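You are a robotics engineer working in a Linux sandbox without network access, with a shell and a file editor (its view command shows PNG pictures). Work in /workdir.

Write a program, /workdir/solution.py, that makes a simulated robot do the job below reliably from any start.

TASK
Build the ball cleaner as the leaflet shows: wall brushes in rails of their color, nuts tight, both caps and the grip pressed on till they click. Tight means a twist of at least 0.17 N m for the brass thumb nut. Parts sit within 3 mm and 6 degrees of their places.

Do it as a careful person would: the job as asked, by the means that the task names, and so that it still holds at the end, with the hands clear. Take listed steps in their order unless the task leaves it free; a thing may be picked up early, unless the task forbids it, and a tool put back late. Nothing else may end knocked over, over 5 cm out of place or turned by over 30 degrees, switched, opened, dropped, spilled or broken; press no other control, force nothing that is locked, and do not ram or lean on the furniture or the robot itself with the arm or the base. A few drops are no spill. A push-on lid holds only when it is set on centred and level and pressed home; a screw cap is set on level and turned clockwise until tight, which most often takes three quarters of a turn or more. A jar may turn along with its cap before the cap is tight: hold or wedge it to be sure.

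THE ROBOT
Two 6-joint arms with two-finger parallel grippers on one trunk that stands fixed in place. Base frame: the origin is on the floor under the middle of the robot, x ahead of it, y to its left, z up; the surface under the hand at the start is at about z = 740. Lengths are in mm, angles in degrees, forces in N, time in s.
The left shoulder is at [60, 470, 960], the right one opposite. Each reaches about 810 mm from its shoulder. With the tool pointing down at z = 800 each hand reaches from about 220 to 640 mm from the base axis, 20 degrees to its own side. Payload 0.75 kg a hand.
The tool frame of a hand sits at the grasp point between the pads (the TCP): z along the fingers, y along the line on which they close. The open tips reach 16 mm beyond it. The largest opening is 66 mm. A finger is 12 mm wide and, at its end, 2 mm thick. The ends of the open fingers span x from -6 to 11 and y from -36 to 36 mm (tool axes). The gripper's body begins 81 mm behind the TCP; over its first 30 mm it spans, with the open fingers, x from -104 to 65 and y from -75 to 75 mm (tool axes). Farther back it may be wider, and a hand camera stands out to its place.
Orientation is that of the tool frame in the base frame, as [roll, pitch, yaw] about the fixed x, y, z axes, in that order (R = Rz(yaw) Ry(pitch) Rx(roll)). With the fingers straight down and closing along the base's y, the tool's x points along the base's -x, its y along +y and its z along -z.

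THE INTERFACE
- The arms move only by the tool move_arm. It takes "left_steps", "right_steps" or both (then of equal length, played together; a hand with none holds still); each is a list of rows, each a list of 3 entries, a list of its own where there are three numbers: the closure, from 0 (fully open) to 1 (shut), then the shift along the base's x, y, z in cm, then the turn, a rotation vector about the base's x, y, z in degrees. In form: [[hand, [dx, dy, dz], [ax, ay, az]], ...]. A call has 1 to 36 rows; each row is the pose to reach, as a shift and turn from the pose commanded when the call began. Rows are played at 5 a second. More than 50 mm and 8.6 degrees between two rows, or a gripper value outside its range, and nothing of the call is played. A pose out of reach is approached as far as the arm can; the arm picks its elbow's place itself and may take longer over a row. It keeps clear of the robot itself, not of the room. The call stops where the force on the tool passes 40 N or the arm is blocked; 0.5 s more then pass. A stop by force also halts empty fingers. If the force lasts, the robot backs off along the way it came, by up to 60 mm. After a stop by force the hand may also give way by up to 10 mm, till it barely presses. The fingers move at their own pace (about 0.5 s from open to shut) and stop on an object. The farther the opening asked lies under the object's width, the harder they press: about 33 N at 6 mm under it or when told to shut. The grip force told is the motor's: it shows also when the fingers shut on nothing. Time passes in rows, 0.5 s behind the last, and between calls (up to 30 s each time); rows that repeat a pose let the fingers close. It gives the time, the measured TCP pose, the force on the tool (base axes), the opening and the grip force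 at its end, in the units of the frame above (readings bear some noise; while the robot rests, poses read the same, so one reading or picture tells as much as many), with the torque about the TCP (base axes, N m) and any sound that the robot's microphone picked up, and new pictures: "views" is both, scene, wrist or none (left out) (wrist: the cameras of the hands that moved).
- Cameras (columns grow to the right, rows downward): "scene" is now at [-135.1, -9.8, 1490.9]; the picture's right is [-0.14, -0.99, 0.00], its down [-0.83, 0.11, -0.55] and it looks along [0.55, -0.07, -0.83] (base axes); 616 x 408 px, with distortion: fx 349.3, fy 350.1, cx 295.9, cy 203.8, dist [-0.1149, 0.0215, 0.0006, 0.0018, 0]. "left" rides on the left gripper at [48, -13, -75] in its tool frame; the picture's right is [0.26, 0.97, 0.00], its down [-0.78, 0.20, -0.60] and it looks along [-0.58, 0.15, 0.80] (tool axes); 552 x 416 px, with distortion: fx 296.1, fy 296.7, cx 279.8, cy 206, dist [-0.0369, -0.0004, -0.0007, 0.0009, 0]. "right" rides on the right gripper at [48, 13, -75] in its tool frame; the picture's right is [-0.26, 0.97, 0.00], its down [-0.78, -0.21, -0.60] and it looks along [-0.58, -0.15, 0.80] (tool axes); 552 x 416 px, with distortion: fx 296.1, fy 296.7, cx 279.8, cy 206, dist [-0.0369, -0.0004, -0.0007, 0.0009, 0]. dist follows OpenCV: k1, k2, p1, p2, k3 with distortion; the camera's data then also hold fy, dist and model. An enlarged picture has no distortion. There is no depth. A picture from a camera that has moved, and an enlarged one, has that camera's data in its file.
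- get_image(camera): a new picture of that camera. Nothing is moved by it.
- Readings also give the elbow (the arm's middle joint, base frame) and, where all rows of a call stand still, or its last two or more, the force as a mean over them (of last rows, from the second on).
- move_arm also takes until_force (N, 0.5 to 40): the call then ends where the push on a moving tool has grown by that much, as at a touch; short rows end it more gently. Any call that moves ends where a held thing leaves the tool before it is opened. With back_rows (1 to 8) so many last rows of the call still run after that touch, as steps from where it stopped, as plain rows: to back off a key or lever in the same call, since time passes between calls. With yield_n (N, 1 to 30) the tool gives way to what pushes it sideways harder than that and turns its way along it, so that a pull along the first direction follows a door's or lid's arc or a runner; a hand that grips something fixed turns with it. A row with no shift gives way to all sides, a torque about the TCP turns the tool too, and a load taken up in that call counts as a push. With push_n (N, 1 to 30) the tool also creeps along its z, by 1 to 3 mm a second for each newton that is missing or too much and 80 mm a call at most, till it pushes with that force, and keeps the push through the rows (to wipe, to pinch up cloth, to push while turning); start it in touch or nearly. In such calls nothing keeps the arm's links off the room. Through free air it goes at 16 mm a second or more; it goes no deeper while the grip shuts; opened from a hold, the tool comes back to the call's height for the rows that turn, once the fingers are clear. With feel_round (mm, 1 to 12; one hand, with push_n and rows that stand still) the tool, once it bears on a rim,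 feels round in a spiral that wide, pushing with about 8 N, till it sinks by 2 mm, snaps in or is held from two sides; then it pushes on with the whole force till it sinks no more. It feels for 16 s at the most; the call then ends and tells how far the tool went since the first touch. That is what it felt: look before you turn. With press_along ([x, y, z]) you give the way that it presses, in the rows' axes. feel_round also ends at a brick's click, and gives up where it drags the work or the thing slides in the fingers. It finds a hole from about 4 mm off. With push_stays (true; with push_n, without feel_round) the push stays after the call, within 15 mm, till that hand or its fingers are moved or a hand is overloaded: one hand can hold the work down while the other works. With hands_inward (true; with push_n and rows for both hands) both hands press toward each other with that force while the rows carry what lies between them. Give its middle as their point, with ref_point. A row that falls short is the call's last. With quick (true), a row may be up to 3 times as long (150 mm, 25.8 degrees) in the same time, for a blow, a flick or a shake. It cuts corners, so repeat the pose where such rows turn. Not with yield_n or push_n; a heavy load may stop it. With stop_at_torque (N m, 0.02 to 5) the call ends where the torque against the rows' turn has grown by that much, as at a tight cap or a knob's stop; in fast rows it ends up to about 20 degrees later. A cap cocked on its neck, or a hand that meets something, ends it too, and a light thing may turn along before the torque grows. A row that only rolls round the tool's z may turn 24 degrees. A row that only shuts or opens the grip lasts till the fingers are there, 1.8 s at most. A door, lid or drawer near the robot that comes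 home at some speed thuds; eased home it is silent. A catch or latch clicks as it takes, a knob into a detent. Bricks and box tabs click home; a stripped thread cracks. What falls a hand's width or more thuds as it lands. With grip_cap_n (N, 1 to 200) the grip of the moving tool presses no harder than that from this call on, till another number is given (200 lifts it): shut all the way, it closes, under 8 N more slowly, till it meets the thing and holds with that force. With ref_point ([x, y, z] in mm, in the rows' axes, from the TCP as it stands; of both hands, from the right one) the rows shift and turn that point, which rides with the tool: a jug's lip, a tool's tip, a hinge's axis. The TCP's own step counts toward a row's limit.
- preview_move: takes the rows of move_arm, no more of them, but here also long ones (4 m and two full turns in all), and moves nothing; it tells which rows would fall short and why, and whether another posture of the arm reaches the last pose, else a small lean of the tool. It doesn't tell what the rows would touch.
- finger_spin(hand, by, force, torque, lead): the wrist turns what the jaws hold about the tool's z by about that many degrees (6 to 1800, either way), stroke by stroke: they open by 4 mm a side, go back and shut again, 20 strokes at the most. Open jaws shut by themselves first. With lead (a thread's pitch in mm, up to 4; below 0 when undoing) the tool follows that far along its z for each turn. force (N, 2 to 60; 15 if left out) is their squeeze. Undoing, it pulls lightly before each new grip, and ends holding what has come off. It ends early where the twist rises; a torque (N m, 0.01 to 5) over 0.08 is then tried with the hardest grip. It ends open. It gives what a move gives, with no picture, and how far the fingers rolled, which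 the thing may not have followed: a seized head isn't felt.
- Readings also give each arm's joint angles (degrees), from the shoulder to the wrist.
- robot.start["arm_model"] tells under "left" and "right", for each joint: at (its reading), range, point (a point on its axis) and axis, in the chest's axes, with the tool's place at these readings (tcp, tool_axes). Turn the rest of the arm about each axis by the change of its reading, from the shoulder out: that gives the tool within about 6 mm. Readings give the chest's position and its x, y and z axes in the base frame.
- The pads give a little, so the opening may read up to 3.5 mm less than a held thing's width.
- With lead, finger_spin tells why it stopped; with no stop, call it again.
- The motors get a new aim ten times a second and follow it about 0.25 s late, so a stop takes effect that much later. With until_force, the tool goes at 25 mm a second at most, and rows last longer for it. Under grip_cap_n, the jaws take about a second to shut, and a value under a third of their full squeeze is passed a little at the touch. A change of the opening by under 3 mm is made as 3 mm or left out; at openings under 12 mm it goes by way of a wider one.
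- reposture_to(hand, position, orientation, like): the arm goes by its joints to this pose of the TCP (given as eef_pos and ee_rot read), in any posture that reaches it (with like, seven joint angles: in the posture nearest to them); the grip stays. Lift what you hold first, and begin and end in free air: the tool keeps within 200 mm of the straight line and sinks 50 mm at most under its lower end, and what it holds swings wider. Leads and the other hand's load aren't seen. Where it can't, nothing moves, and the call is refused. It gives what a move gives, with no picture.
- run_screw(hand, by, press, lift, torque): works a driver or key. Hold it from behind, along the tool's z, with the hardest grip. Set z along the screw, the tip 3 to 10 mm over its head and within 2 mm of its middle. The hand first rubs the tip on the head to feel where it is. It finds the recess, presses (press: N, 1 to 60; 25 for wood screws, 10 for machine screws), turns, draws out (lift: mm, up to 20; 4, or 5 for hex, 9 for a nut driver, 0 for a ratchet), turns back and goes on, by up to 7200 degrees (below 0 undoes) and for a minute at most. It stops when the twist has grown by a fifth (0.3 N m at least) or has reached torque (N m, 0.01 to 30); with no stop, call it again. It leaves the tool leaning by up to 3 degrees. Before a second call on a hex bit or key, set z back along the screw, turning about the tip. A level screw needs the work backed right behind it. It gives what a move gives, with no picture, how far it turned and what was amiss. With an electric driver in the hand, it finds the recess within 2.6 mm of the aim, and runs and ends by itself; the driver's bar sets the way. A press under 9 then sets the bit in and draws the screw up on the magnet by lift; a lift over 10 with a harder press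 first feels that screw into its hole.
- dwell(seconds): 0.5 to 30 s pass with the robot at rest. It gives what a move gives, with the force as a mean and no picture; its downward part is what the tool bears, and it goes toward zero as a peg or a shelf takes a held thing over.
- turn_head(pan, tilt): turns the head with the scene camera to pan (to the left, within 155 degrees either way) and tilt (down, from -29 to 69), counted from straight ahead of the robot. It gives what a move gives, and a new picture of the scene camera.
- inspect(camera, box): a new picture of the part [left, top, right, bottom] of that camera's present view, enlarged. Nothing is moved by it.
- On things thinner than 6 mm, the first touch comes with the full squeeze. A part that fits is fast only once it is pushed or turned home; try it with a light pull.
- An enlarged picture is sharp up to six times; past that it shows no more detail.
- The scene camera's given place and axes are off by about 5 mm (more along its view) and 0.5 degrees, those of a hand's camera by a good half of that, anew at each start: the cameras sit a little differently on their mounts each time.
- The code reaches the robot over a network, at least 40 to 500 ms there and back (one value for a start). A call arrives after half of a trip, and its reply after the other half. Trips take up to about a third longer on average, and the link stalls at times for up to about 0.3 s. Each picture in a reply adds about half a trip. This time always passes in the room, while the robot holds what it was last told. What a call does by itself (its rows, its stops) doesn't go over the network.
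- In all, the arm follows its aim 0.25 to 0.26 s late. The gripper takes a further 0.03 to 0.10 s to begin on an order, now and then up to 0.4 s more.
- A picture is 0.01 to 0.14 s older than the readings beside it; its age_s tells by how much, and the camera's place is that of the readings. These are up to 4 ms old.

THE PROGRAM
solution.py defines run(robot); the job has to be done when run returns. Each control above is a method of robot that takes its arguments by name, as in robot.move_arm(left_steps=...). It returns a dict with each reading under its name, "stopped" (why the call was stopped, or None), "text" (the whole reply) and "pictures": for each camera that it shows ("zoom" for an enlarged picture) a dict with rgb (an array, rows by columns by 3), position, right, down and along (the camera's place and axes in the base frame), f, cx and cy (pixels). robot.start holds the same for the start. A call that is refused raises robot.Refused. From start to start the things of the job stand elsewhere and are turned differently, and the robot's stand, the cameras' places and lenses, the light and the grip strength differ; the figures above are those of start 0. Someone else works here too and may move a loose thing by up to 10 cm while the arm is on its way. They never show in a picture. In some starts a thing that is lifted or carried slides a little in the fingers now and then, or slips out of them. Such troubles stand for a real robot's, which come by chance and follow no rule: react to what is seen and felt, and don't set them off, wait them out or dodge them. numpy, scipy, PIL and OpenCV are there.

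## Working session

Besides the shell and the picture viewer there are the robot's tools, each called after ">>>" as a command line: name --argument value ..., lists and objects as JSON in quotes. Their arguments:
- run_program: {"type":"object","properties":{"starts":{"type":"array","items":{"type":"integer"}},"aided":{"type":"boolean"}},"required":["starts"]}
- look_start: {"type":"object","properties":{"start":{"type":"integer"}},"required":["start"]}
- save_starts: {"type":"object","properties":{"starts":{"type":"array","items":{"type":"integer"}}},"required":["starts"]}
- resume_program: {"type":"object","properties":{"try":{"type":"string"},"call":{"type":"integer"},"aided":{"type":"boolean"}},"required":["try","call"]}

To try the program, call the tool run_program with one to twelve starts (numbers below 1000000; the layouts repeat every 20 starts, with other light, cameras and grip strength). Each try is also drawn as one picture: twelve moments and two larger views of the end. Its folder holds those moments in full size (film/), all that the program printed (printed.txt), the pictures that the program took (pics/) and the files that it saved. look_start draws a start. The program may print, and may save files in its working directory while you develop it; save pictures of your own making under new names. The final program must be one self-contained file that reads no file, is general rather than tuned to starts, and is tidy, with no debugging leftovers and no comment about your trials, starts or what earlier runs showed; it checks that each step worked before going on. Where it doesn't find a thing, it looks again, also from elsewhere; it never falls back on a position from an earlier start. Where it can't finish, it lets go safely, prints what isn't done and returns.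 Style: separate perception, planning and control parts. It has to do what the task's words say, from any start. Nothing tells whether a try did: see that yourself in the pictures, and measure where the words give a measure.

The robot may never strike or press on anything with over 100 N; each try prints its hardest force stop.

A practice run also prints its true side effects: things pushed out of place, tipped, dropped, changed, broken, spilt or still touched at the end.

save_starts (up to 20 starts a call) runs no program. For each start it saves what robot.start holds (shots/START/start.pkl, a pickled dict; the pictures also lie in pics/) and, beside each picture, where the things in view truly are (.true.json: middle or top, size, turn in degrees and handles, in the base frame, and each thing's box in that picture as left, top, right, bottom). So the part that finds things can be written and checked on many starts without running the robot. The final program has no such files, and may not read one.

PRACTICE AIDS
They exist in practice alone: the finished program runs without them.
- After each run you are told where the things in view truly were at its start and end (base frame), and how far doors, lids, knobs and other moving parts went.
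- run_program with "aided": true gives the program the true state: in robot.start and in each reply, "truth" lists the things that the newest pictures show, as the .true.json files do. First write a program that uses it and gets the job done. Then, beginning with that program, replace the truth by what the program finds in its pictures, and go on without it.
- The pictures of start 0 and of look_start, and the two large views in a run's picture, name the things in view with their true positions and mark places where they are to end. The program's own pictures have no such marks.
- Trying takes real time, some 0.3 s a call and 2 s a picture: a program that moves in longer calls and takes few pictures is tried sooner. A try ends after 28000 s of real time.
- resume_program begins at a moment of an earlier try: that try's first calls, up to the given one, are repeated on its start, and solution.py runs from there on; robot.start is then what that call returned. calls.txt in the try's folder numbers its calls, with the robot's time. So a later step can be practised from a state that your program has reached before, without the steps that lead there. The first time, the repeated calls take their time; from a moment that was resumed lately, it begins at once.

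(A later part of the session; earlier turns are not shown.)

```bash
cd /workdir && cat src/e_scene.py; cat dev/p6.py
```

```text
# =============================================================================
# Perception: finding and following the things in pictures
# =============================================================================

Shot = namedtuple("Shot", "picture camera")
Area = namedtuple("Area", "middle half")
# How a thing lies on its patch of ground, how far it may be off that, and how near to and far from the tub.
Stance = namedtuple("Stance", "rest slack fallen zone", defaults=[(0, np.inf)])
Sighting = namedtuple("Sighting", "score count ground stance shot")
TABLE_HEIGHT = 740.0
TABLE = Area((500, 0), (250, 560))
TILES = [Area((x, y), (148, 210)) for x in (292, 578) for y in (0, 390, -390)]
FINGERS_SHARE, ENOUGH_POINTS = 0.6, 25
# About this much of a board is hidden by the parts on it.
COVERED_SHARE = 0.15
# Each further survey is made with another pan and tilt of the head, and asks a lower score of a sighting.
SURVEYS = [(0, 46, 0.98), (14, 54, 0.92), (-14, 54, 0.88), (0, 38, 0.84)]
BASES = ("board", "tub")
BEARERS = (*BASES, "floor brush", "lid", "port cap")
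FALLEN_SLACK, DETAIL_SLACK = spread(0, 0, 1.5, 4, 4, 0), spread(0.5, 0.5, 0.5, 0.3, 0.3, 1.5)
# The heights, tilts and zones at which a wide part may lie: on low things, on the tub, or leaning against that.
ASLANT = [(15, 0, (0, np.inf)), (25, 14, (100, np.inf)), (85, 0, (0, 80)), (100, 0, (0, 80)), (92, 13, (0, 80)),
          (90, 26, (0, 80)), (40, 25, (70, 190)), (50, 34, (60, 150)), (58, 42, (60, 150)), (66, 50, (60, 150))]
# The floor brush is narrower; it may also lie in the tub, on its post.
BRUSH_ASLANT = [(8, 8, (100, np.inf)), (17, 20, (100, np.inf)), (28, 36, (90, 140)), (38, 52, (80, 130)),
                (60, 5, (0, 35)), (70, 20, (0, 50)), (46, 40, (0, 35)), (56, 56, (10, 60))]


def standing(shift, yaw):
    """Covariance of a thing that stands flat."""
    return spread(shift, shift, 0.15, 0.08, 0.08, yaw)


def laid_out(thing):
    """The stance in which a thing stands in the kit."""
    height = ON_PEGS.get(thing.name, 0)
    return Stance(upright(z=height), spread(0, 0, 4, 0.3, 0.3, 0) * bool(height), False)


def all_stances(thing):
    """The stances in which a thing may be found after a fall; a wide one may lie aslant on other things."""
    stances = [laid_out(thing)] + [Stance(rest, FALLEN_SLACK, True) for rest in rests(thing.name)]
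    aslant, play = (BRUSH_ASLANT, 4) if thing.name == "floor brush" else (ASLANT, 14)
    return stances + [Stance(pose(height * UP, turn((0, tilt, 0))), spread(3, 3, play, 7, 7, 2), True, zone)
                      for height, tilt, zone in aslant if thing.name in BODIES]


def looks(thing, stance):
    """The model by which a thing is looked for in a stance, and the turn after which that looks the same again."""
    model, period = (BODIES[thing.name], 0) if stance.fallen and thing.name in BODIES else (thing.model, thing.period)
    return model, period if abs(stance.rest[2, 2]) > 0.999 else 360


def alike(first, second, distance, any_yaw=False):
    """Tells whether two poses are within a distance, and turned about the same way."""
    change = np.linalg.norm(first - second, axis=0)
    return change[3] < distance and change[2 * any_yaw:3].max() < 0.43


def grid(area, step):
    """Spots that cover an area."""
    axes = [np.arange(centre - reach, centre + reach + step / 2, step) for centre, reach in zip(*area)]
    return np.array(np.meshgrid(*axes)).reshape(2, -1).T


def on_table(area, step):
    return np.insert(grid(area, step), 2, TABLE_HEIGHT, axis=1)


def table_colour(shot):
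    """The colour of the bare table in a picture, beside which all others are judged; it may lie past pure white."""
    spots = apply(inverse(shot.camera.pose), on_table(TABLE, 12))
    samples = shot.picture.smooth[shot.picture.indices(spots[shot.picture.shows(spots)])]
    blueness = samples[:, 2] / samples.sum(1)
    pale = samples.sum(1) > 0.8 * np.median(samples.sum(1))
    white = np.median(samples[pale & (blueness >= np.percentile(blueness[pale], 65))], axis=0)
    return np.where(white > 253, 265, white)


class Scene:
    """The things on the table and the three cameras that see them."""

    def __init__(self, body, belief):
        self.body, self.belief = body, belief
        self.table = Frame(belief, None, upright(z=TABLE_HEIGHT), spread(0.01, 0.01, 2, 0.01, 0.01, 0.01))
        self.neck = Frame(belief, None, np.eye(4), np.eye(6))
        self.head = Frame(belief, self.neck, np.eye(4), spread(5, 5, 8, 0.5, 0.5, 0.5))
        self.kit = [Thing(belief, name) for name in KIT]
        self.tub = self.kit[KIT.index("tub")]
        self.overview, self.white, self.good_score = None, None, None

    @property
    def things(self):
        return [thing for thing in self.kit if thing.root.parent]

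    @property
    def missing(self):
        return [thing for thing in self.kit if not thing.parent]

    def named(self, name):
        return [thing for thing in self.things if thing.name == name]

    def turning_with(self, thing):
        """What rides on the rotor, the topmost first, if a thing is the rotor or one of those."""
        riders = [rider for rider in self.things for rotor in self.named("rotor") if rider.rides_on(rotor)]
        return sorted(riders, key=lambda rider: -rider.top) if thing.name == "rotor" or thing in riders else []

    def turn_head(self, pan, tilt):
        self.overview = Picture(self.body.call("turn_head", pan=pan, tilt=tilt)["pictures"]["scene"])
        self.neck.put(None, self.overview.read, spread(1, 1, 1, 0.15, 0.15, 0.15))
        self.white = table_colour(Shot(self.overview, self.head))

    def white_of(self, shot):
        return self.white if shot.camera is self.head else table_colour(shot)

    def hand_shot(self, arm):
        reply = self.body.call("get_image", camera=arm.side)
        return Shot(Picture(reply["pictures"][arm.side]), arm.camera)

    def zoom(self, points, margin=15):
        """An enlarged scene picture that shows some points."""
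        spots = apply(inverse(self.head.pose), points)
        pixels, size = self.overview.project(spots), self.overview.size
        half = np.ptp(pixels, axis=0) / 2 + margin * self.overview.focal / spots[:, 2].mean()
        half = size / 2 * np.clip(np.max(2 * half / size), 1 / 7, 1)
        middle = np.clip((pixels.min(0) + pixels.max(0)) / 2, half, size - half)
        box = np.r_[middle - half, middle + half].round().astype(int).tolist()
        return Shot(Picture(self.body.call("inspect", camera="scene", box=box)["pictures"]["zoom"]), self.head)

    def blockers(self, shot, seen=()):
        """All that can hide the things `seen`, in the camera's frame."""
        lumps = [(thing.model, thing.pose) for thing in self.things if thing not in seen and thing.name != "board"]
        for arm in self.body.arms:
            lumps += [(lump, arm.tool.pose @ at) for lump, at in fingers(arm.width)]
            lumps += [] if shot.camera is arm.camera else arm.lumps()
        to_camera = inverse(shot.camera.pose)
        return [(lump, to_camera @ at) for lump, at in lumps + [(TRUNK, np.eye(4))]]

    def match(self, shot, frame, members, blockers, least, doubt=None):
        """Fits models that ride on a frame to a picture; learns from a fit with the `least` share and returns it.

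        Where the frame fits clearly better once `doubt` is allowed for, it is taken to have shifted.
        """
        prior, rows = frame.seen_from(shot.camera)
        points = np.vstack([apply(at, model.points) for model, at in members])
        sight = np.r_[(points.min(0) + points.max(0)) / 2 - inverse(prior)[:3, 3], 0, 0, 0]
        sight *= 0.001 + 0.15 / np.linalg.norm(np.ptp(points, axis=0))
        cov = rows @ self.belief.cov @ rows.T + spread(0.1, 0.1, 0.1, 0.1, 0.1, 0.1) + np.outer(sight, sight)
        found = fit(shot.picture, members, prior, cov, blockers)
        if doubt is not None and found.share < 0.8 and found.count >= ENOUGH_POINTS:
            shifted = fit(shot.picture, members, prior, cov + doubt, blockers)
            better = found.share + max(0.08, 8 / found.count)
            if shifted.share > max(better, least + 0.04) and shifted.count >= ENOUGH_POINTS:
                frame.loosen(doubt)
                found, cov = shifted, cov + doubt
        if found.share >= least:
            self.belief.learn(rows, cov, pose_twist(inverse(prior) @ found.pose), found.cov)
        return found

    def measure(self, shot, thing, doubt=None):
        """Measures a thing, and the tub or a board with what stands firmly on it.

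        Tells whether it is there, or None if it is hidden.
        """
        group = [thing] + [other for other in self.things
                           if other.parent is thing and thing.parent is self.table and other.name != "rotor"]
        members = [(member.model, inverse(thing.pose) @ member.pose) for member in group]
        found = self.match(shot, thing, members, self.blockers(shot, group), thing.share,
                           thing.doubt if doubt is None else doubt)
        return True if found.share >= thing.share else False if found.count >= ENOUGH_POINTS else None

    def calibrate(self, arm, picture):
        """Finds how a hand's camera sits, from its view of its own fingers."""
        found = self.match(Shot(picture, arm.camera), arm.tool, fingers(arm.width), (), FINGERS_SHARE)
        return found.share >= FINGERS_SHARE

    def realign(self, shot, thing):
        """Tells apart the turns at which a thing looks nearly the same; returns whether it was much mistaken."""
        if thing.name not in LOOKALIKES or tilt_of(thing.pose) > 65:
            return False
        placed, blockers, white = thing.seen_from(shot.camera)[0], self.blockers(shot, [thing]), self.white_of(shot)
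        turns, detail, weight = LOOKALIKES[thing.name]
        fits = [fit(shot.picture, [(detail, np.eye(4))], guess, DETAIL_SLACK, blockers + [(thing.model, guess)])
                for guess in placed @ turns]
        best = max(fits, key=lambda found: found.share
                   + weight * colour_fit(shot.picture, white, detail, found.pose, ())[0])
        mistake = min(turns, key=lambda other: angle_between(placed @ other, best.pose))
        thing.recast(mistake)
        return angle_between(mistake, np.eye(4)) > 10

    def recheck(self, part):
        """Looks from the head at a part with ears that had fallen; returns whether its turn was mistaken."""
        if not part.fallen or part.name not in ON_PEGS:
            return False
        shot = self.zoom(part.corners)
        return bool(self.measure(shot, part)) and self.realign(shot, part)

    @property
    def bearers(self):
        """The things on which a fallen part may come to lie."""
        return [thing for thing in self.things if thing.name in BEARERS and tilt_of(thing.pose) < 10]

    def support(self, spots, bearers):
        """The height of the table and of each of some things over each spot."""
        heights = [np.full(len(spots), self.table.pose[2, 3])]
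        for bearer in bearers:
            local = apply(inverse(bearer.pose), np.insert(spots, 2, bearer.pose[2, 3], axis=1))
            heights.append(bearer.pose[2, 3] + bearer.model.top(local[:, :2]))
        return np.array(heights)

    def explained(self, shot, thing, placed):
        """Tells whether the robot or known things show where a thing would, at a pose in the camera's frame."""
        points = apply(placed, thing.model.surface(inverse(placed)[:3, 3], 60)[0])
        met = hidden(points, self.blockers(shot, self.things))
        for other in self.things:
            if (other.name == "board") == (thing.name == "board"):
                local = inverse(other.pose) @ shot.camera.pose
                ends = points * (1.005 if other.name in BEARERS else 2)
                met |= other.model.trace(np.tile(local[:3, 3], (len(points), 1)), apply(local, ends)).any(1)
        return met.mean() > 0.6

    def seeds(self, shot, white, thing, area, stance):
        """Yields the likely poses of the ground under a thing in some stance, with their covariance."""
        to_camera, step = inverse(shot.camera.pose), max(3.0, thing.size / 45)
        spots = grid(area, step)
        away = np.linalg.norm(spots - self.tub.pose[:2, 3], axis=1)
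        spots = spots[(away >= stance.zone[0]) & (away < stance.zone[1])]
        anywhere = stance.fallen and thing.name not in BODIES
        bearers = [] if thing.name in BASES else self.bearers if anywhere else self.named("board")
        spots = apply(to_camera, np.c_[spots, self.support(spots, bearers).max(0)])
        spots = spots[shot.picture.shows(spots)]
        model, period = looks(thing, stance)
        yaw_step = max(6.0, np.degrees(3 * step / thing.size))
        turns = [to_camera[:3, :3] @ turn((0, 0, yaw)) for yaw in np.arange(0, period or 1, yaw_step)]
        cov = stance.slack + spread(step, step, 0.3, 0.3, 0.3, 0.6 * yaw_step if period else 0.01)
        tried = []
        for ground in sweep(shot.picture, white, model, stance.rest, turns, spots, step) if len(spots) else ():
            if not any(alike(ground, other, thing.size / 4) for other in tried) \
                    and not self.explained(shot, thing, ground @ stance.rest):
                tried.append(ground)
                yield ground, cov

    def judge(self, shot, white, thing, stance, ground, cov):
        """Fits a thing to a picture from a guess, and scores how well its edges and colours show."""
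        blockers = self.blockers(shot, [other for other in self.things if not stance.fallen])
        model = looks(thing, stance)[0]
        for _ in range(2):
            found = fit(shot.picture, [(model, stance.rest)], ground, cov, blockers)
            ground = found.pose
        inside, beside = colour_fit(shot.picture, white, model, ground @ stance.rest, blockers)
        if thing.name in MIRRORING:
            inside, beside = max(inside, min(0.85, 2 * inside)), min(beside, 0.3)
        elif thing.name == "board":
            inside += COVERED_SHARE
        placed = shot.camera.pose @ ground
        score = found.share + 0.6 * inside - 0.5 * beside + 0.2 * (thing.name in BASES) \
            - 0.1 * sum(alike(placed @ stance.rest, miss, 6, not thing.period) for miss in thing.misses)
        middle, normal = (ground @ stance.rest)[:3, [3, 2]].T
        edge_on = thing.name in BODIES and abs(normal @ middle) < 0.15 * np.linalg.norm(middle)
        if stance.fallen:
            score -= 0.004 * tilt_of(placed) ** 2 / stance.slack[3, 3] + (found.weakest < 0.6 * thing.share)
        elif thing.name in WALL_BRUSHES:
            # Their holders stand square to the board.
            score += 0.1 * any(abs(wrap(yaw_of(placed) - yaw_of(board.pose), 180)) < 6 for board in self.named("board"))
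        plain = inside > 0.5 and found.share > thing.share and found.count >= ENOUGH_POINTS and not edge_on \
            and shot.picture.shows(apply(ground @ stance.rest, thing.model.hull)).mean() > 0.85 \
            and not self.explained(shot, thing, ground @ stance.rest)
        return Sighting(score if plain else score - 1, found.count, placed, stance, shot)

    def sightings(self, shot, thing, area, stances):
        """The poses in an area at which a picture seems to show a thing, the best first."""
        white = self.white_of(shot)
        found = [self.judge(shot, white, thing, stance, *seed) for stance in stances
                 for seed in itertools.islice(self.seeds(shot, white, thing, area, stance), 5)]
        return sorted(found, key=lambda sighting: -sighting.score)

    def accept(self, thing, sightings):
        """Takes a thing to lie at the best of some sightings if one is good; tells whether it is.

        Between stances, it also counts how many edges each of them explains.
        """
        good = [sighting for sighting in sightings if sighting.score >= self.good_score]
        if not good:
            return False
        worth = 0.35 * any(sighting.stance.fallen for sighting in good)
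        _, _, placed, stance, shot = max(good, key=lambda sighting: sighting.score + worth * np.log(sighting.count))
        boards = [] if thing.name in BASES else self.named("board")
        index = self.support(placed[None, :2, 3], boards).argmax()
        parent = ([self.table] + boards)[index]
        local = inverse(parent.pose) @ placed
        if not stance.fallen:
            local = upright(*local[:2, 3], parent.model.high[2] if index else 0, yaw_of(local) if thing.period else 0)
        yaw = 4 if thing.period or stance.fallen else 0.01
        thing.put(parent, local @ stance.rest, carried(inverse(stance.rest), standing(12, yaw) + stance.slack))
        thing.doubt = carried(inverse(stance.rest), standing(4, yaw))
        thing.fallen = stance.fallen
        if stance.fallen:
            self.realign(shot, thing)
        self.measure(shot, thing)
        if stance.fallen and thing.name in BODIES:
            self.keep_above(thing, boards)
            sight = thing.seen_from(shot.camera)[0]
            sight = np.r_[sight[:3, 3] @ sight[:3, :3] / np.linalg.norm(sight[:3, 3]), 0, 0, 0]
            thing.doubt = thing.doubt + np.outer(15 * sight, 15 * sight) + spread(0, 0, 0, 6, 6, 0)
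        return True

    def keep_above(self, thing, boards):
        """Takes in that a thing has not sunk into the table or a board."""
        points = apply(thing.pose, thing.model.hull)
        sunk = np.percentile(self.support(points[:, :2], boards).max(0) - points[:, 2], 90)
        if sunk > 0:
            thing.constrain([np.r_[thing.pose[2, :3], 0, 0, 0]], [sunk], [0.1])

    def comb(self, views, things):
        """Looks for things that stand as they are laid out, in some shots with the area to search in each."""
        in_vain = set()
        for thing in things:
            if thing.name in in_vain or not self.accept(thing, [
                    found for shot, area in views for found in self.sightings(shot, thing, area, [laid_out(thing)])]):
                in_vain.add(thing.name)

    def hunt(self, thing, shot, area, hints):
        """Looks for a thing that may have fallen, in an area and at some poses; tells whether it is found.

        What the head sees is checked in close-ups.
        """
        stances = all_stances(thing)
        found = self.sightings(shot, thing, area, stances)
        if shot.camera is self.head:
            reach, spots = 0.6 * thing.size * CUBE, []
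            for sighting in found:
                if all(np.linalg.norm(sighting.ground[:3, 3] - spot) > 25 for spot in spots):
                    spots.append(sighting.ground[:3, 3])
            found = [close for spot in spots[:3]
                     for close in self.sightings(self.zoom(spot + reach), thing, Area(spot[:2], (15, 15)), stances)]
            stance = Stance(np.eye(4), spread(1.5, 1.5, 5, 3, 3, 3), True)
            found += [self.judge(self.zoom(apply(hint, reach)), self.white, thing, stance,
                                 inverse(self.head.pose) @ hint, stance.slack) for hint in hints]
        return self.accept(thing, found)

    def review(self, base):
        """Takes a close look at the tub or a board, and at what is on it; what is gone is then missing."""
        shot = self.zoom(np.vstack([base.corners, base.corners + 50 * UP]), 5)
        if self.measure(shot, base) is False:
            shot = self.zoom(base.corners, 110)
            if not self.measure(shot, base, standing(45, 12)):
                base.lose()
        for thing in self.things:
            if thing.parent is base and base is not self.tub and self.measure(shot, thing) is False:
                thing.lose()
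        return shot

    def survey(self, pan, tilt, good_score):
        """Checks from the head where the things are, and looks over the boards for those that are missing."""
        self.turn_head(pan, tilt)
        self.good_score = good_score
        self.comb([(Shot(self.overview, self.head), TABLE)], [base for base in self.missing if base.name in BASES])
        for tub in self.named("tub"):
            shot = self.review(tub)
            if tub.parent and not any(thing.rides_on(tub) for thing in self.things):
                self.realign(shot, tub)
        views = [(self.review(board), Area(board.pose[:2, 3], np.ptp(board.corners, axis=0)[:2] / 2))
                 for board in self.named("board")]
        self.comb(views, [thing for thing in self.missing if thing.grasp is None])


# how often a fallen part can be taken at all: python3 dev/p6.py COUNT only [patch.py]
exec('\n'.join(open('dev/p1.py').read().split('\n')[:50]))
if sys.argv[3:]: exec(open(sys.argv[3]).read())
def fallen(job,part,home,rest,rng):
    sc=job.scene
    while True:
        s=0.04 if rng.random()<0.5 else rng.uniform(0,0.5); spot=home[:2,3]*(1-s)+s*np.array([290,-36])+rng.normal(0,28,2)
        part.put(None,home,tiny)
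        T=upright(*spot,0,rng.uniform(0,360))@rest; pts=apply(T,part.model.points)
        h=sc.support(pts[:,:2],sc.bearers).max(0)
        if np.ptp(h)>2: continue
        T=lifted(T,h.max()); pts=apply(T,part.model.points)
        if any(o.name!='board' and np.any(np.all((apply(inverse(o.pose),pts)>o.model.low)&(apply(inverse(o.pose),pts)<o.model.high),axis=1)) for o in sc.things): continue
        part.put(sc.table,inverse(sc.table.pose)@T,tiny); return
def sweep_parts(test,count,only):
    job=setup(); sc=job.scene; P=job.planner; tub=sc.tub; tub.put(sc.table,upright(290,-36,0,5),tiny); rng=np.random.default_rng(1)
    for step in LEAFLET:
        part=max([p for p in sc.named(step.part) if not p.rides_on(tub)],key=lambda p:p.pose[0,3]); home=part.local.copy()
        for rest in rests(part.name) if any(o in part.name for o in only.split(',')) else ():
            res=[]; t=time.time()
            for i in range(count): fallen(job,part,home,rest,rng); res.append(test(job,part,step))
            print(f'{part.name:16s} rest {tilt_of(rest):3.0f}: {np.mean([bool(r) and "FAIL" not in r and "LOOP" not in r for r in res]):.2f} {time.time()-t:.0f}s',' '.join(r for r in res if len(r)>1),flush=True)
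        part.put(sc.table,home,tiny); bring(job,part,step)
def takeable(job,part,step):
    return '+' if next(job.planner.holds(part,part.pose,GRASPS[part.name]),None) else ''
def brought(job,part,step): return ','.join(bring(job,part,step))
sweep_parts(brought if sys.argv[1][0]=='b' else takeable,int(sys.argv[1].lstrip('b')),sys.argv[2])
```

```bash
cd /workdir && cat src/g_skills.py
```

```text
# =============================================================================
# Control: moves that are guided by pictures
# =============================================================================

# Sideways offsets at which a part is tried on its seat, one after another.
PROBES = np.array([(0, 0)] * 3 + [polar(0.8 + 0.11 * i, 137.5 * i) for i in range(15)])
# The crank's square is also tried at these turns.
PROBE_TURNS = np.diff([0, 0, 0, 0, 5, -5, 0, 10, -10, 5, -5, 0, 15, -15, 0, 20, -20, 10, 0])
CRANK_PLAY = spread(0.3, 0.3, 0.5, 2, 0.3, 3)
PRESS_FORCES = (10, 15, 19, 23, 28, 33)
ROLL, STROKES, DROP_PER_STROKE, NUT_SQUEEZE = 160, 14, 0.9, 22
# In N m: the rise that ends a stroke, the twist that is aimed at, and the least that is tight beyond the friction.
NUT_RISE, NUT_TWIST, NUT_TIGHT = 0.19, 0.39, 0.3
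NEAREST_AIM = 222.0
CLEARANCE = 22.0


class Skills:
    """Carrying, taking, setting in, pressing and screwing, on top of the arms and the scene."""

    def __init__(self, body, scene):
        self.body, self.scene = body, scene

    def held(self, arm):
        return next((thing for thing in self.scene.things if thing.parent is arm.tool), None)

    def holder(self, part):
        return next((arm for arm in self.body.arms if part.parent is arm.tool), None)

    def outline(self, arm):
        """Points of the fingertips and of what they hold, in the tool's frame."""
        tips = np.array([(3, side * (arm.width / 2 + 3), 17) for side in (-1, 1)])
        part = self.held(arm)
        return tips if part is None else np.vstack([tips, apply(inverse(arm.tool.pose), part.corners)])

    def bulk(self, arm):
        return np.vstack([self.outline(arm), PALM_CORNERS])

    def raised(self, arm, goal, lowest):
        """A pose over `goal` with all of the hand and its load above a height, drawn in to stay in reach."""
        goal = lifted(goal, max(0, lowest - apply(goal, self.bulk(arm))[:, 2].min()))
        while arm.stretch(goal) > arm.REACH:
            inward = (arm.shoulder - apply(goal, (0, 0, -200))) * (1, 1, 0)
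            goal = pose(3 * inward / np.linalg.norm(inward)) @ goal
        return goal

    def route(self, arm, goal):
        """Postures that take the hand up, over all that stands on its way, and down to a pose."""
        end = arm.posture(goal)
        if end is None:
            raise Mishap(f"the {arm.side} arm cannot reach {goal[:3, 3].round()}")
        swept = np.vstack([apply(arm.tool_at(joints), self.bulk(arm)) for joints in np.linspace(arm.joints, end, 20)])
        lowest = self.scene.table.pose[2, 3] + CLEARANCE
        for thing in self.scene.things:
            corners = thing.corners
            near = np.all((swept > corners.min(0) - 45)[:, :2] & (swept < corners.max(0) + 45)[:, :2], axis=1)
            if thing.parent is not arm.tool and np.any(near & (swept[:, 2] < corners[:, 2].max() + 60)):
                lowest = max(lowest, corners[:, 2].max() + CLEARANCE)
        rise = arm.line(self.raised(arm, arm.tool.pose, lowest), partly=True)
        sink = arm.line(self.raised(arm, goal, lowest), end, partly=True)[::-1]
        middle = [arm.posture(self.raised(arm, arm.tool_at(joints), lowest), joints)
                  for joints in np.linspace(rise[-1], sink[0], 16)[1:-1]]
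        return rise + [joints for joints in middle if joints is not None] + sink

    def parking(self, arms):
        """Ways to the side of the table for those of some arms that are not there."""
        goals = {arm: hand_pose((340, arm.sign * 540, 960)) for arm in arms}
        return {arm: self.route(arm, goal) for arm, goal in goals.items()
                if np.linalg.norm((arm.tool.pose - goal)[:3, 3]) > 60}

    def move(self, ways, speed=32, free=True):
        """Follows ways, and checks that nothing stopped the arms and that they still hold their loads."""
        stopped = self.body.follow(ways, speed, free) if ways else None
        for arm in ways:
            part = self.held(arm)
            if part is not None and (arm.width < part.grasp.width - 6 or "left the tool" in str(stopped)):
                part.lose()
                raise Mishap(f"the {part.name} slipped out of the fingers")
        if stopped:
            for arm, way in ways.items():
                arm.setbacks.append(arm.tool_at(way[-1]))
            raise Mishap(f"a move was stopped: {stopped}")

    def park(self):
        """Lets go of what the hands only pinch, and takes them out of the way."""
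        for arm in self.body.arms:
            if self.held(arm) is None and arm.opening < arm.width - 1:
                self.body.grip(arm, arm.width + 10)
        self.move(self.parking(self.body.arms))

    def travel(self, arm, goal):
        """Takes a hand to a pose, with the other one out of its way."""
        ways = self.parking([other for other in self.body.arms if other is not arm])
        if arm.sign * goal[1, 3] < 120:
            self.move(ways)
            ways = {}
        self.move({arm: self.route(arm, goal), **ways})

    def settle(self, arm, goal, within=1.0, tries=3):
        """Goes straight to a pose and trims until the fingertips and their load are there within some mm."""
        points = self.outline(arm)
        for _ in range(tries):
            miss = apply(goal, points) - apply(arm.tool.pose, points)
            if np.linalg.norm(miss * (1, 1, 0.4), axis=1).max() < within:
                return
            self.move({arm: arm.line(goal)}, 12)
            if (arm.tool.pose - goal)[2, 3] > 3 and arm.force[2] > 9:
                arm.lose_aim()
                arm.setbacks.append(goal)
                raise Mishap("something is in the way")

    def rise(self, arm, height):
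        self.move({arm: arm.line(self.raised(arm, lifted(arm.tool.pose, height), 0), partly=True)}, 12)

    def look(self, arm, *things, twice=False):
        """Measures things with what they stand on; the head looks too if asked, at wide loads, and in doubt."""
        base, target, load = things[0].root, things[-1], self.held(arm)
        order = list(dict.fromkeys([base, *self.scene.turning_with(things[0]), *things]))
        shot = self.scene.hand_shot(arm)
        views = [{thing: self.scene.measure(shot, thing) for thing in order}]
        if twice or False in (views[0][base], views[0][target]) or target is load and load.size > 200:
            shot = self.scene.zoom(np.vstack([thing.corners for thing in order]))
            views.append({thing: self.scene.measure(shot, thing) for thing in order})
        if base is self.scene.tub and not views[0][base] and views[-1][base] is False:
            raise Mishap("the tub is not where it was")
        if not any(view[target] for view in views) and any(view[target] is False for view in views):
            if target is load:
                load.loosen(load.doubt)
            else:
                target.miss()
            raise Mishap(f"the {target.name} is not where it was")

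    def peer(self, arm, goal):
        """A picture from an empty hand at a pose."""
        arm.opening = OPEN
        self.travel(arm, goal)
        shot = self.scene.hand_shot(arm)
        for base in self.scene.things:
            if base.name in BASES:
                self.scene.measure(shot, base)
        return shot

    def approach(self, arm, thing, grasp):
        """Brings the fingers just over a thing, looking at it on the way."""
        arm.opening = grasp.opening
        above = np.clip(thing.top - (thing.pose @ grasp.frame)[2, 3], -6, 14) + 12
        self.travel(arm, lifted(thing.pose @ grasp.tool, above + 25))
        self.look(arm, thing)
        self.settle(arm, lifted(thing.pose @ grasp.tool, above), 1.5)
        self.look(arm, thing)
        thing.grasp = grasp

    def holding(self, arm, thing):
        """Tells whether shut fingers are as far apart as a thing is wide."""
        return abs(arm.width + 1.3 - thing.grasp.width) < 4

    def pinch(self, arm, thing):
        """Shuts the fingers on a thing that they have approached."""
        self.settle(arm, thing.pose @ thing.grasp.tool, 1.2)
        self.body.grip(arm, 0)
        thing.root.loosen(standing(1.5, 0.5))
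        if not self.holding(arm, thing):
            thing.miss()
            arm.setbacks.append(arm.tool.pose)
            raise Mishap(f"the fingers missed the {thing.name}")

    def take(self, arm, part):
        """Takes a part and lifts it straight up, off what holds it."""
        self.pinch(arm, part)
        part.ride_on(arm.tool)
        grasp = part.grasp
        part.doubt = carried(grasp.frame, spread(3, 0.3, 3, 1, 6, 2))
        part.loosen(carried(grasp.frame, spread(0.7, 3, 0.7, 3, 1.5, 3 if grasp.flat else 1)))
        off = pose_twist(inverse(grasp.frame) @ grasp.tool @ part.local @ grasp.frame)
        fixed = [1, 3, 5] if grasp.flat else [1, 3]
        part.constrain(adjoint(inverse(grasp.frame))[fixed], -off[fixed], [0.25, 0.7, 1.0][:len(fixed)])
        arm.unsure += 0.15 ** 2
        self.rise(arm, 28)
        self.look(arm, part)

    def lower(self, arm, part, place, aside=(0, 0)):
        """Lowers a held part in short steps, so that it never bears hard on anything; returns its offset."""
        lowest = place.leave - 3
        while True:
            height = max(place.offset_of(part)[2] - 7, lowest)
            self.move({arm: arm.line(place.tool_for(part, height, aside))}, 5, free=False)
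            offset = place.offset_of(part)
            if offset[2] > height + (2.2 if arm.force[2] > 4.5 else 5.5) or height == lowest:
                return offset

    def hover(self, arm, part, place):
        """Brings a held part over its seat, and looks at both."""
        self.travel(arm, place.tool_for(part, place.entry + HOVER))
        part.loosen(0.03 * part.doubt)
        self.look(arm, place.base, part)

    def insert(self, arm, part, place):
        """Brings a part down from over its seat; where it catches, it is lifted and tried anew."""
        height, drift = place.entry, np.zeros(2)
        for count, probe in enumerate(PROBES):
            if part.name == "crank":
                place.base.shift(upright(yaw=PROBE_TURNS[count]))
            inside = height < place.entry - 4
            aside = probe if inside else probe - drift
            self.move({arm: arm.line(place.tool_for(part, height + (2.5 if inside else 6.5), aside))}, 12)
            if count % 3 == 0:
                part.loosen(0.03 * part.doubt if count else 0)
                self.look(arm, place.base, part, twice=count > 0)
            if not inside:
                self.move({arm: arm.line(place.tool_for(part, height + 2.5, aside))}, 12)
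            offset = self.lower(arm, part, place, aside)
            if offset[2] < place.leave + 2.5:
                return
            height = min(offset[2], place.entry + 3)
            drift += (np.clip(offset[:2] - aside, -1.5, 1.5) - drift) / (count + 2)
        raise Mishap(f"the {part.name} does not go in")

    def set_down(self, arm, part, place):
        """Lays a held part on the table."""
        self.travel(arm, place.tool_for(part, 25))
        self.look(arm, part)
        self.settle(arm, place.tool_for(part, 7), 1.5)
        self.lower(arm, part, place)
        self.release(arm, part, place)
        part.doubt = carried(pose(rotation=place.seat[:3, :3].T), standing(4, 3))

    def back_off(self, arm, thing):
        """Opens the fingers round a thing, rises clear of it and looks at it."""
        self.body.grip(arm, thing.grasp.width + 8)
        self.rise(arm, min(thing.top - apply(arm.tool.pose, PINCH)[2], 20) + 25)
        self.look(arm, thing)

    def release(self, arm, part, place):
        """Lets go of a part at a place, and measures how it sits."""
        yaw = 2 if part.period else 0.01
        sitting = lifted(place.seat, 0 if part.fast else place.rest)
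        part.put(place.base, sitting, spread(0.7, 0.7, 2 + (place.leave - place.rest) / 4, 1, 1, yaw))
        part.doubt = spread(2, 2, 4 + place.leave / 2, 3, 3, 2.5 * yaw)
        part.root.loosen(standing(0.7, 0.3))
        self.back_off(arm, part)
        play = min(2, 100 / part.size)
        part.doubt = CRANK_PLAY if part.name == "crank" else spread(0.5, 0.5, 0.5, play, play, min(play, yaw))

    def bear_down(self, arm, part, touch):
        """Pushes straight down from a pose, harder and harder, until a part clicks home."""
        clicks = self.body.clicks
        self.move({arm: arm.line(lifted(touch, -2))}, 5, free=False)
        for force in PRESS_FORCES:
            posture = arm.line(lifted(touch, (arm.tool.pose - touch)[2, 3]))[-1]
            if self.body.clicks > clicks or self.body.strain(arm, posture + arm.straining((0, 0, -force))):
                break
        part.fast |= self.body.clicks > clicks
        self.body.strain(arm, arm.joints)
        part.root.loosen(standing(0.7, 0.3))

    def poke(self, arm, part, grasp):
        """Presses on the top of a part with shut fingers."""
        self.approach(arm, part, grasp)
        touch = part.pose @ grasp.tool
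        self.settle(arm, lifted(touch, 4), 0.8)
        self.bear_down(arm, part, touch)
        part.loosen(spread(0.5, 0.5, 3, 1, 1, 0.01))
        self.rise(arm, 25)

    def steer(self, arm, grip, grasp, press):
        """Pinches the grip, presses it down its pin if told to, and points the crank as in the leaflet."""
        self.approach(arm, grip, grasp)
        self.pinch(arm, grip)
        crank, rotor = grip.parent, grip.parent.parent
        if press:
            self.bear_down(arm, grip, arm.tool.pose)
            grip.shift(pose((0, 0, CRANK_TOP - grip.local[2, 3])))
        rotor.shift(upright(yaw=-yaw_of(rotor.local @ crank.local)))
        for _ in range(2):
            self.move({arm: arm.line(grip.pose @ grasp.tool)}, 5, free=False)
        rotor.loosen(spread(0.3, 0.3, 0.3, 1, 1, 2))
        crank.loosen(spread(0.3, 0.3, 0.5, 1.5, 0.5, 1))
        grip.loosen(spread(0.2, 0.2, 1.5, 0.5, 0.5, 0.01))
        self.back_off(arm, grip)

    def stroke(self, arm, nut, place):
        """Rolls the open hand back round a nut, and turns the nut on; tells whether it began to hold against that."""
        arm.opening = nut.grasp.width + 10
        self.body.roll(arm, -ROLL, grip_cap_n=FULL_SQUEEZE)
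        self.look(arm, nut)
        height = np.clip(place.offset_of(nut)[2], 0, place.leave)
        yaw = yaw_of(inverse(place.pose) @ arm.tool.pose @ inverse(nut.grasp.tool))
        goal = place.pose @ upright(z=height, yaw=yaw) @ nut.grasp.tool
        self.settle(arm, goal, 0.8, 2)
        arm.opening = 0
        sinking = arm.leading(arm.line(lifted(goal, -1.5)))[-1]
        stopped = self.body.roll(arm, ROLL, 18, sinking, grip_cap_n=NUT_SQUEEZE, stop_at_torque=NUT_RISE)
        nut.shift(pose((0, 0, -min(height, DROP_PER_STROKE))))
        nut.loosen(spread(0.1, 0.1, 0.7, 0.3, 0.3, 0.01))
        nut.root.loosen(standing(1, 0.5))
        return bool(stopped) or arm.twist > NUT_RISE + 0.05 or not self.holding(arm, nut)

    def wrench(self, arm, nut):
        """Takes a nut anew and twists it in small steps, past a pair of its flats; returns the greatest torque."""
        self.back_off(arm, nut)
        self.approach(arm, nut, nut.grasp)
        self.pinch(arm, nut)
        twists = [0]
        while twists[-1] < NUT_TWIST and self.holding(arm, nut) and (len(twists) < 11 or twists[-1] > max(twists[:-1])):
            self.body.roll(arm, arm.sense * arm.aim[5] + 5)
            twists.append(arm.twist)
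        self.body.strain(arm, arm.joints)
        return max(twists)

    def screw(self, arm, nut, grasp, place):
        """Turns a nut down its stud in strokes of the wrist, and makes it tight."""
        nut.fast = True
        self.approach(arm, nut, grasp)
        tight = any(self.stroke(arm, nut, place) and self.wrench(arm, nut) > NUT_TIGHT for _ in range(STROKES))
        self.back_off(arm, nut)
        if not tight or place.offset_of(nut)[2] > 3:
            raise Mishap(f"the {nut.name} does not get tight")

    def draw(self, arm, tool):
        """Draws what the fingers pinch to a pose, leading it by as much as it lags, and lets the arm go slack."""
        lag = np.zeros(6)
        for _ in range(4):
            aims = [joints + lag for joints in arm.paced(arm.line(tool), 12)]
            aims = [aim for aim in aims if arm.chain.links(aim)[0][0, 3] > NEAREST_AIM]
            if not aims or self.body.play({arm: aims}) or np.linalg.norm((arm.tool.pose - tool)[:2, 3]) < 5:
                break
            lag = 0.9 * (arm.aim - arm.joints)
        self.body.strain(arm, arm.joints)

    def drag(self, arm, tub, grasp, goal):
        """Slides the tub over the table."""
        self.approach(arm, tub, grasp)
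        self.pinch(arm, tub)
        self.draw(arm, goal @ grasp.tool)
        moved = inverse(tub.parent.pose) @ arm.tool.pose @ inverse(grasp.tool)
        tub.put(tub.parent, upright(*moved[:2, 3], 0, yaw_of(moved)), standing(8, 6))
        self.back_off(arm, tub)
```

View /workdir/runs/035_start2304/film.png

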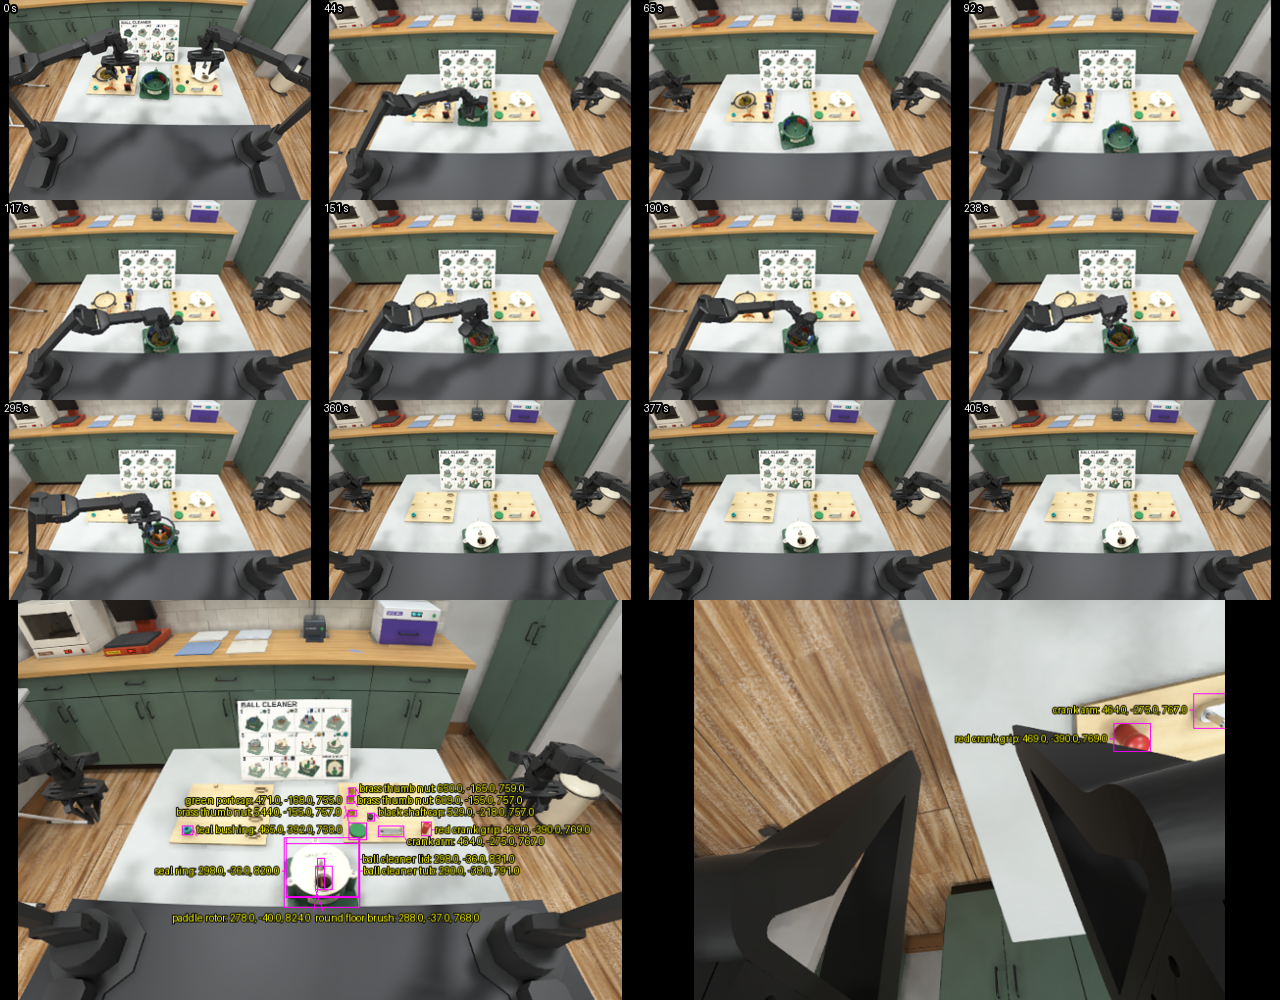

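```bash
cd /workdir && ls runs/035_start2304/pics | grep png | sed -n '120,260p' | tr '\n' ' '; echo; sed -n 195,250p runs/035_start2304/calls.txt | tr '\n' ';'; echo; sed -n 1,75p dev/p1.py; cat dev/y3.py
```

```text
195 295.1 s move_arm;196 295.2 s get_image;197 295.6 s inspect;198 297.5 s move_arm;199 297.6 s get_image;200 297.9 s inspect;201 299.2 s move_arm;202 300.4 s move_arm;203 301.6 s move_arm;204 302.8 s move_arm;205 303.8 s move_arm;206 305.2 s move_arm;207 306.6 s move_arm;208 306.8 s get_image;209 311.9 s move_arm;210 312.1 s get_image;211 313.8 s move_arm;212 313.9 s get_image;213 315.4 s move_arm;214 316.8 s move_arm;215 318.2 s move_arm;216 318.3 s get_image;217 318.6 s inspect;218 323.5 s move_arm;219 323.6 s get_image;220 323.9 s inspect;221 325.6 s move_arm;222 325.7 s get_image;223 326.1 s inspect;224 327.4 s move_arm;225 328.6 s move_arm;226 329.8 s move_arm;227 330.8 s move_arm;228 332.0 s move_arm;229 333.2 s move_arm;230 334.4 s move_arm;231 335.6 s move_arm;232 337.0 s move_arm;233 338.4 s move_arm;234 338.5 s get_image;235 343.4 s move_arm;236 343.6 s get_image;237 345.3 s move_arm;238 346.4 s move_arm;239 347.4 s move_arm;240 347.5 s get_image;241 348.9 s move_arm;242 349.9 s move_arm;243 351.3 s move_arm;244 352.7 s move_arm;245 352.8 s get_image;246 355.0 s move_arm;247 359.4 s move_arm;248 360.5 s turn_head;249 360.6 s inspect;250 361.0 s inspect;
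exec(open('dev/off.py').read())
class Fake: start=pickle.load(open('shots/0/start.pkl','rb'))
tiny=np.eye(6)*1e-4
def desc(arm,g): return f'{arm.side[0]}{round(180-tilt_of(g.tool))*(1 if g.tool[:3,2]@g.frame[:3,0]>=-1e-6 else -1)}'
def setup():
    job=Job(Fake()); sc=job.scene
    for n,T in LAY+RAY:
        next(t for t in sc.kit if t.name==n and not t.parent).put(sc.table,inverse(sc.table.pose)@T,tiny)
    return job
def bring(job,part,step,verbose=False):
    P=job.planner; sc=job.scene; out=[]
    for i in range(4):
        t=time.time()
        try:
            arm,g=P.pick(part,step); a=arm.posture(part.pose@g.tool); part.grasp=g; pl=P.place(arm,part,P.seats(part,step))
        except Halt as e:
            gs=[g for g in GRASPS[part.name] if handy(part.pose@g.tool)]
            R=[any(P.reaches(a,part.pose@g.tool) and P.reaches(a,lifted(part.pose@g.tool,50)) for a in P.arms) for g in gs]; C=[P.clear(part.pose@g.tool,g.opening,part) for g in gs]
            return out+[f'FAIL({part.pose[0,3]:.0f},{part.pose[1,3]:.0f},h{len(gs)} R{sum(R)} C{sum(C)} RC{sum(np.array(R)&C)})']
        b=arm.posture(lifted(pl.pose@g.tool,pl.leave))
        if verbose: print(f'{part.name:16s} {desc(arm,g)} spot {np.round(g.frame[:3,3])} yaw {yaw_of(g.frame):.0f} J {a.round()} {b.round()} to {pl.pose[:3,3].round()} {yaw_of(pl.seat):.0f}  {time.time()-t:.1f}s')
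        out.append(desc(arm,g)+(f'*{tilt_of(pl.seat):.0f}' if pl.base is sc.table else '')+(f'[{time.time()-t:.0f}s]' if time.time()-t>3 else ''))
        part.put(pl.base,pl.seat,tiny)
        if pl.base is not sc.table: assert P.seat_of(part,step); return out
    return out+['LOOP']
def trial(x,y,yaw,verbose=False,drops=0,only=''):
    job=setup(); sc=job.scene; P=job.planner
    tub=sc.tub; out=[]; rng=np.random.default_rng(1)
    for far in ((520,10),(543,27),(620,-60),(335,-35)):
        tub.put(sc.table,upright(*far,0,0),tiny); out.append(desc(*P.hold(tub,TUB_BY_WALL if far[0]>400 else TUB_BY_POST)))
    tub.put(sc.table,upright(x,y,0,yaw),tiny)
    for step in LEAFLET:
        part=max([p for p in sc.named(step.part) if not p.rides_on(tub)],key=lambda p:p.pose[0,3])
        home=part.local.copy()
        for rest in rests(part.name) if drops and (not only or only in part.name) else ():
            res=[]
            while len(res)<drops:
                s=rng.uniform(0,0.7); spot=home[:2,3]*(1-s)+s*np.array([x,y])+rng.normal(0,35,2)
                part.put(None,home,tiny)
                T=upright(*spot,sc.support(spot[None],sc.named('board')).max(),rng.uniform(0,360))@rest
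                pts=apply(T,part.model.points)
                if any(o.name!='board' and np.any(np.all((apply(inverse(o.pose),pts)>o.model.low-3)&(apply(inverse(o.pose),pts)<o.model.high+3),axis=1)) for o in sc.things): continue
                part.put(sc.table,inverse(sc.table.pose)@T,tiny); res.append(','.join(bring(job,part,step)))
            print(f'{part.name:16s} rest {tilt_of(rest):.0f}:',' '.join(res),flush=True)
        part.put(sc.table,home,tiny)
        out+=bring(job,part,step,verbose)
        if part.name=='grip': out.append('('+desc(*P.hold(part,swivels(part)))+')')
        elif step.finish=='pressed': out.append('('+desc(*P.hold(part,pokes(part)))+')')
        elif step.finish=='screwed': out.append('('+desc(*P.hold(part,SPINS))+')')
    print(x,y,yaw,' '.join(out))
    if verbose: print([(a.side,s.round()) for a,g,s in P.lookouts([np.array(s,float) for s in ((x,y),(x+140,y),(x,y+140),(x,y-140),(570,300),(570,-280),(680,0),(700,400))])])
for a in sys.argv[1:]: trial(*eval(a))
def main(robot):
    k = layout(robot); job = Job(robot); say('layout', k); CAP[0] = 1000
    rng = np.random.default_rng(int(abs(robot.start['left_force'][0] * 1000 + robot.start['right_force'][1] * 100)) + k)
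    job.prepare()
    todo = [['red wall brush', 'blue wall brush', 'red wall brush'], ['floor brush', 'rotor', 'crank', 'grip', 'shaft cap'], ['seal ring', 'lid', 'nut', 'nut', 'port cap', 'bushing']][k % 3]
    Skills.screw = lambda *a: True
    for step in steps(*todo):
        if step.part not in ('floor brush', 'seal ring', 'lid'): DROPS[step.part] = [int(rng.integers(3, 10))]
        t0 = robot.time; say('######## STEP', step.part)
        try:
            job.do(step); print('OK', step.part, round(robot.time - t0))
        except Halt as h:
            say('GIVEN UP', h); print('GIVEN UP', step.part, h); job.wind_up()
    finish(job)
TRIES = 5
```

```bash
cd /workdir && cat dev/off.py | head -40; grep -n "def rests" -A32 src/b_parts.py; grep -n "nut" src/b_parts.py; time python3 dev/p6.py b12 nut
```

```text
< truncated: earlier output is in /tmp/bash_jobs.1000/641b75a0317d/stdout >
)); return A@spread(st,st,st,sr,sr,sr)@A.T
def draw(pic,items,scale=2,box=None,gamma=0.8):
    im=(255*(pic.rgb[:,:,::-1]/255.)**gamma).astype(np.uint8)
    x0,y0,x1,y1=box or (0,0,*pic.size)
    im=cv2.resize(im[y0:y1,x0:x1],None,fx=scale,fy=scale,interpolation=cv2.INTER_CUBIC)
    for members,T,bl,col in items:
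        o=Outline(pic,members,T,bl,limit=3000)
        for u,v in pic.project(apply(T,o.points)):
            cv2.circle(im,(int(((u-x0+.5)*scale-.5)*4),int(((v-y0+.5)*scale-.5)*4)),4,col,-1,cv2.LINE_AA,2)
    return im
LAY=[('board',upright(570,300,740)),('floor brush',upright(605,362,749)),('seal ring',upright(605,362,761)),('rotor',upright(478,300,749,60)),('bushing',upright(472,405,749))]+[(('red','blue')[i%2]+' wall brush',upright(465+70*i,185,749)) for i in range(4)]
RAY=[('board',upright(570,-280,740)),('lid',upright(605,-342,761)),('crank',upright(465,-245.5,749)),('port cap',upright(472,-168,749)),('shaft cap',upright(530,-218,749)),('grip',upright(470,-390,749))]+[('nut',upright(545+65*i,-155,749)) for i in range(3)]
108:def rests(name):
109-    """The poses in which a part can lie, each over the middle of its patch of ground."""
110-    poses = []
111-    for side, angle in [(0, 0)] * (name not in WALL_BRUSHES) + TIPS.get(name, []):
112-        rotation = turn((*polar(angle, side + 90), 0))
113-        points = KINDS[name].model.hull @ rotation.T
114-        poses.append(pose(-np.r_[(points.min(0) + points.max(0))[:2] / 2, points[:, 2].min()], rotation))
115-    return poses
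116-
117-
118-def finger(side):
119-    """The blade and the root of one finger, from the middle of its pad."""
120-    def mirrored(points):
121-        return [(x, side * y, z) for x, y, z in points]
122-
123-    blade = [(x, y, 17.7) for x in (-2.2, 8.8) for y in (0, 3)]
124-    blade += [(x, y, -41.3) for x, y in ((21.3, 0), (-21.7, 3), (21.3, 26), (-21.7, 26))]
125-    lines = (((7.9, 0.3, 16.7), (-1.5, 0.3, 16.7)), ((7.9, 1.5, 16.7), (16.9, 16.9, -24.3)),
126-             ((-1.5, 0, 16.7), (-15.6, 3.8, -24.3)))
127-    root = [(x, y, z) for y in (3, 36)
128-            for x, z in ((19, -35), (27, -41), (32, -54), (32, -79), (-28, -79), (-20, -39))]
129-    return Wedge(mirrored(blade), [mirrored(line) for line in lines]), Wedge(mirrored(root))
130-
131-
132-FINGERS = {side: finger(side) for side in (-1, 1)}
133-
134-
135-def fingers(width):
136-    return [(lump, pose((0, side * width / 2, 0))) for side in (-1, 1) for lump in FINGERS[side]]
137-
138-
139-def box(xs, ys, zs):
140-    return Wedge([(x, y, z) for x in xs for y in ys for z in zs])
75:    "nut": Kind(0, 0.56, Model([Round(6.75, 0, 7, "brass"), Round(12.4, 7, 17, "brass"), Round(3.7, 0, 14)], 2)),
88:       "port cap", "crank", "grip", "bushing", "nut", "nut", "nut", "shaft cap"]
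103:    "nut": [(0, 51), (0, 90), (0, 180)], "bushing": [(0, 50), (0, 90), (0, 180)],
nut              rest   0: 1.00 1s r34 r34 r26 r34 r34 r26 r34 r34 r34 r34 r42 r34
nut              rest  51: 0.67 3s r18 r70*51,r50 r0 r0 FAIL(679,-99,h78 R0 C49 RC0) FAIL(670,-84,h78 R1 C51 RC0) FAIL(679,-182,h84 R0 C57 RC0) r18 r50 r60 FAIL(623,-91,h78 R0 C45 RC0) r10
nut              rest  90: 1.00 76s r90*90[14s],r50 r-60 r120*90[12s],l-40 r-60 r-50 r130*90[12s],l-40 r-60 r90*90[13s],r50 r100*51[6s],r60 r100*51[6s],r60 r70*51,r50 r120*90[12s],l-40
nut              rest 180: 0.92 221s r-130*90[13s],l-40 r-130*90[13s],l-40 r-150*180[27s],l-130*90[12s],r-50 FAIL(640,-171,h198 R23 C74 RC0) r-130*90[12s],l-40 r140*90[17s],r60 r-150*180[27s],l-130*90[13s],r-50 r-130*90[12s],l-40 r-150*180[25s],l-130*90[12s],r-50 r-130*90[13s],l-40 r-130*90[12s],l-40 r-130*90[13s],l-40
nut              rest   0: 1.00 1s r18 r26 r10 r18 r18 r26 r10 r26 r18 r10 r18 r10
nut              rest  51: 1.00 3s r70*51,r50 r18 r-50 r18 r0 r18 r42 r0 r42 r26 r18 r18
nut              rest  90: 0.92 35s r-40 r70*51,r50 FAIL(603,-91,h71 R2 C44 RC0) r-50 r80*51,r60 r90*51,l0 r70*51,r50 r-40 r100*51[6s],r60 r90*51,l0 r90*90[14s],r50 r80*51,r60
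Still running in the background as job /tmp/bash_jobs.1000/641b75a0317d (pid 18222).
```

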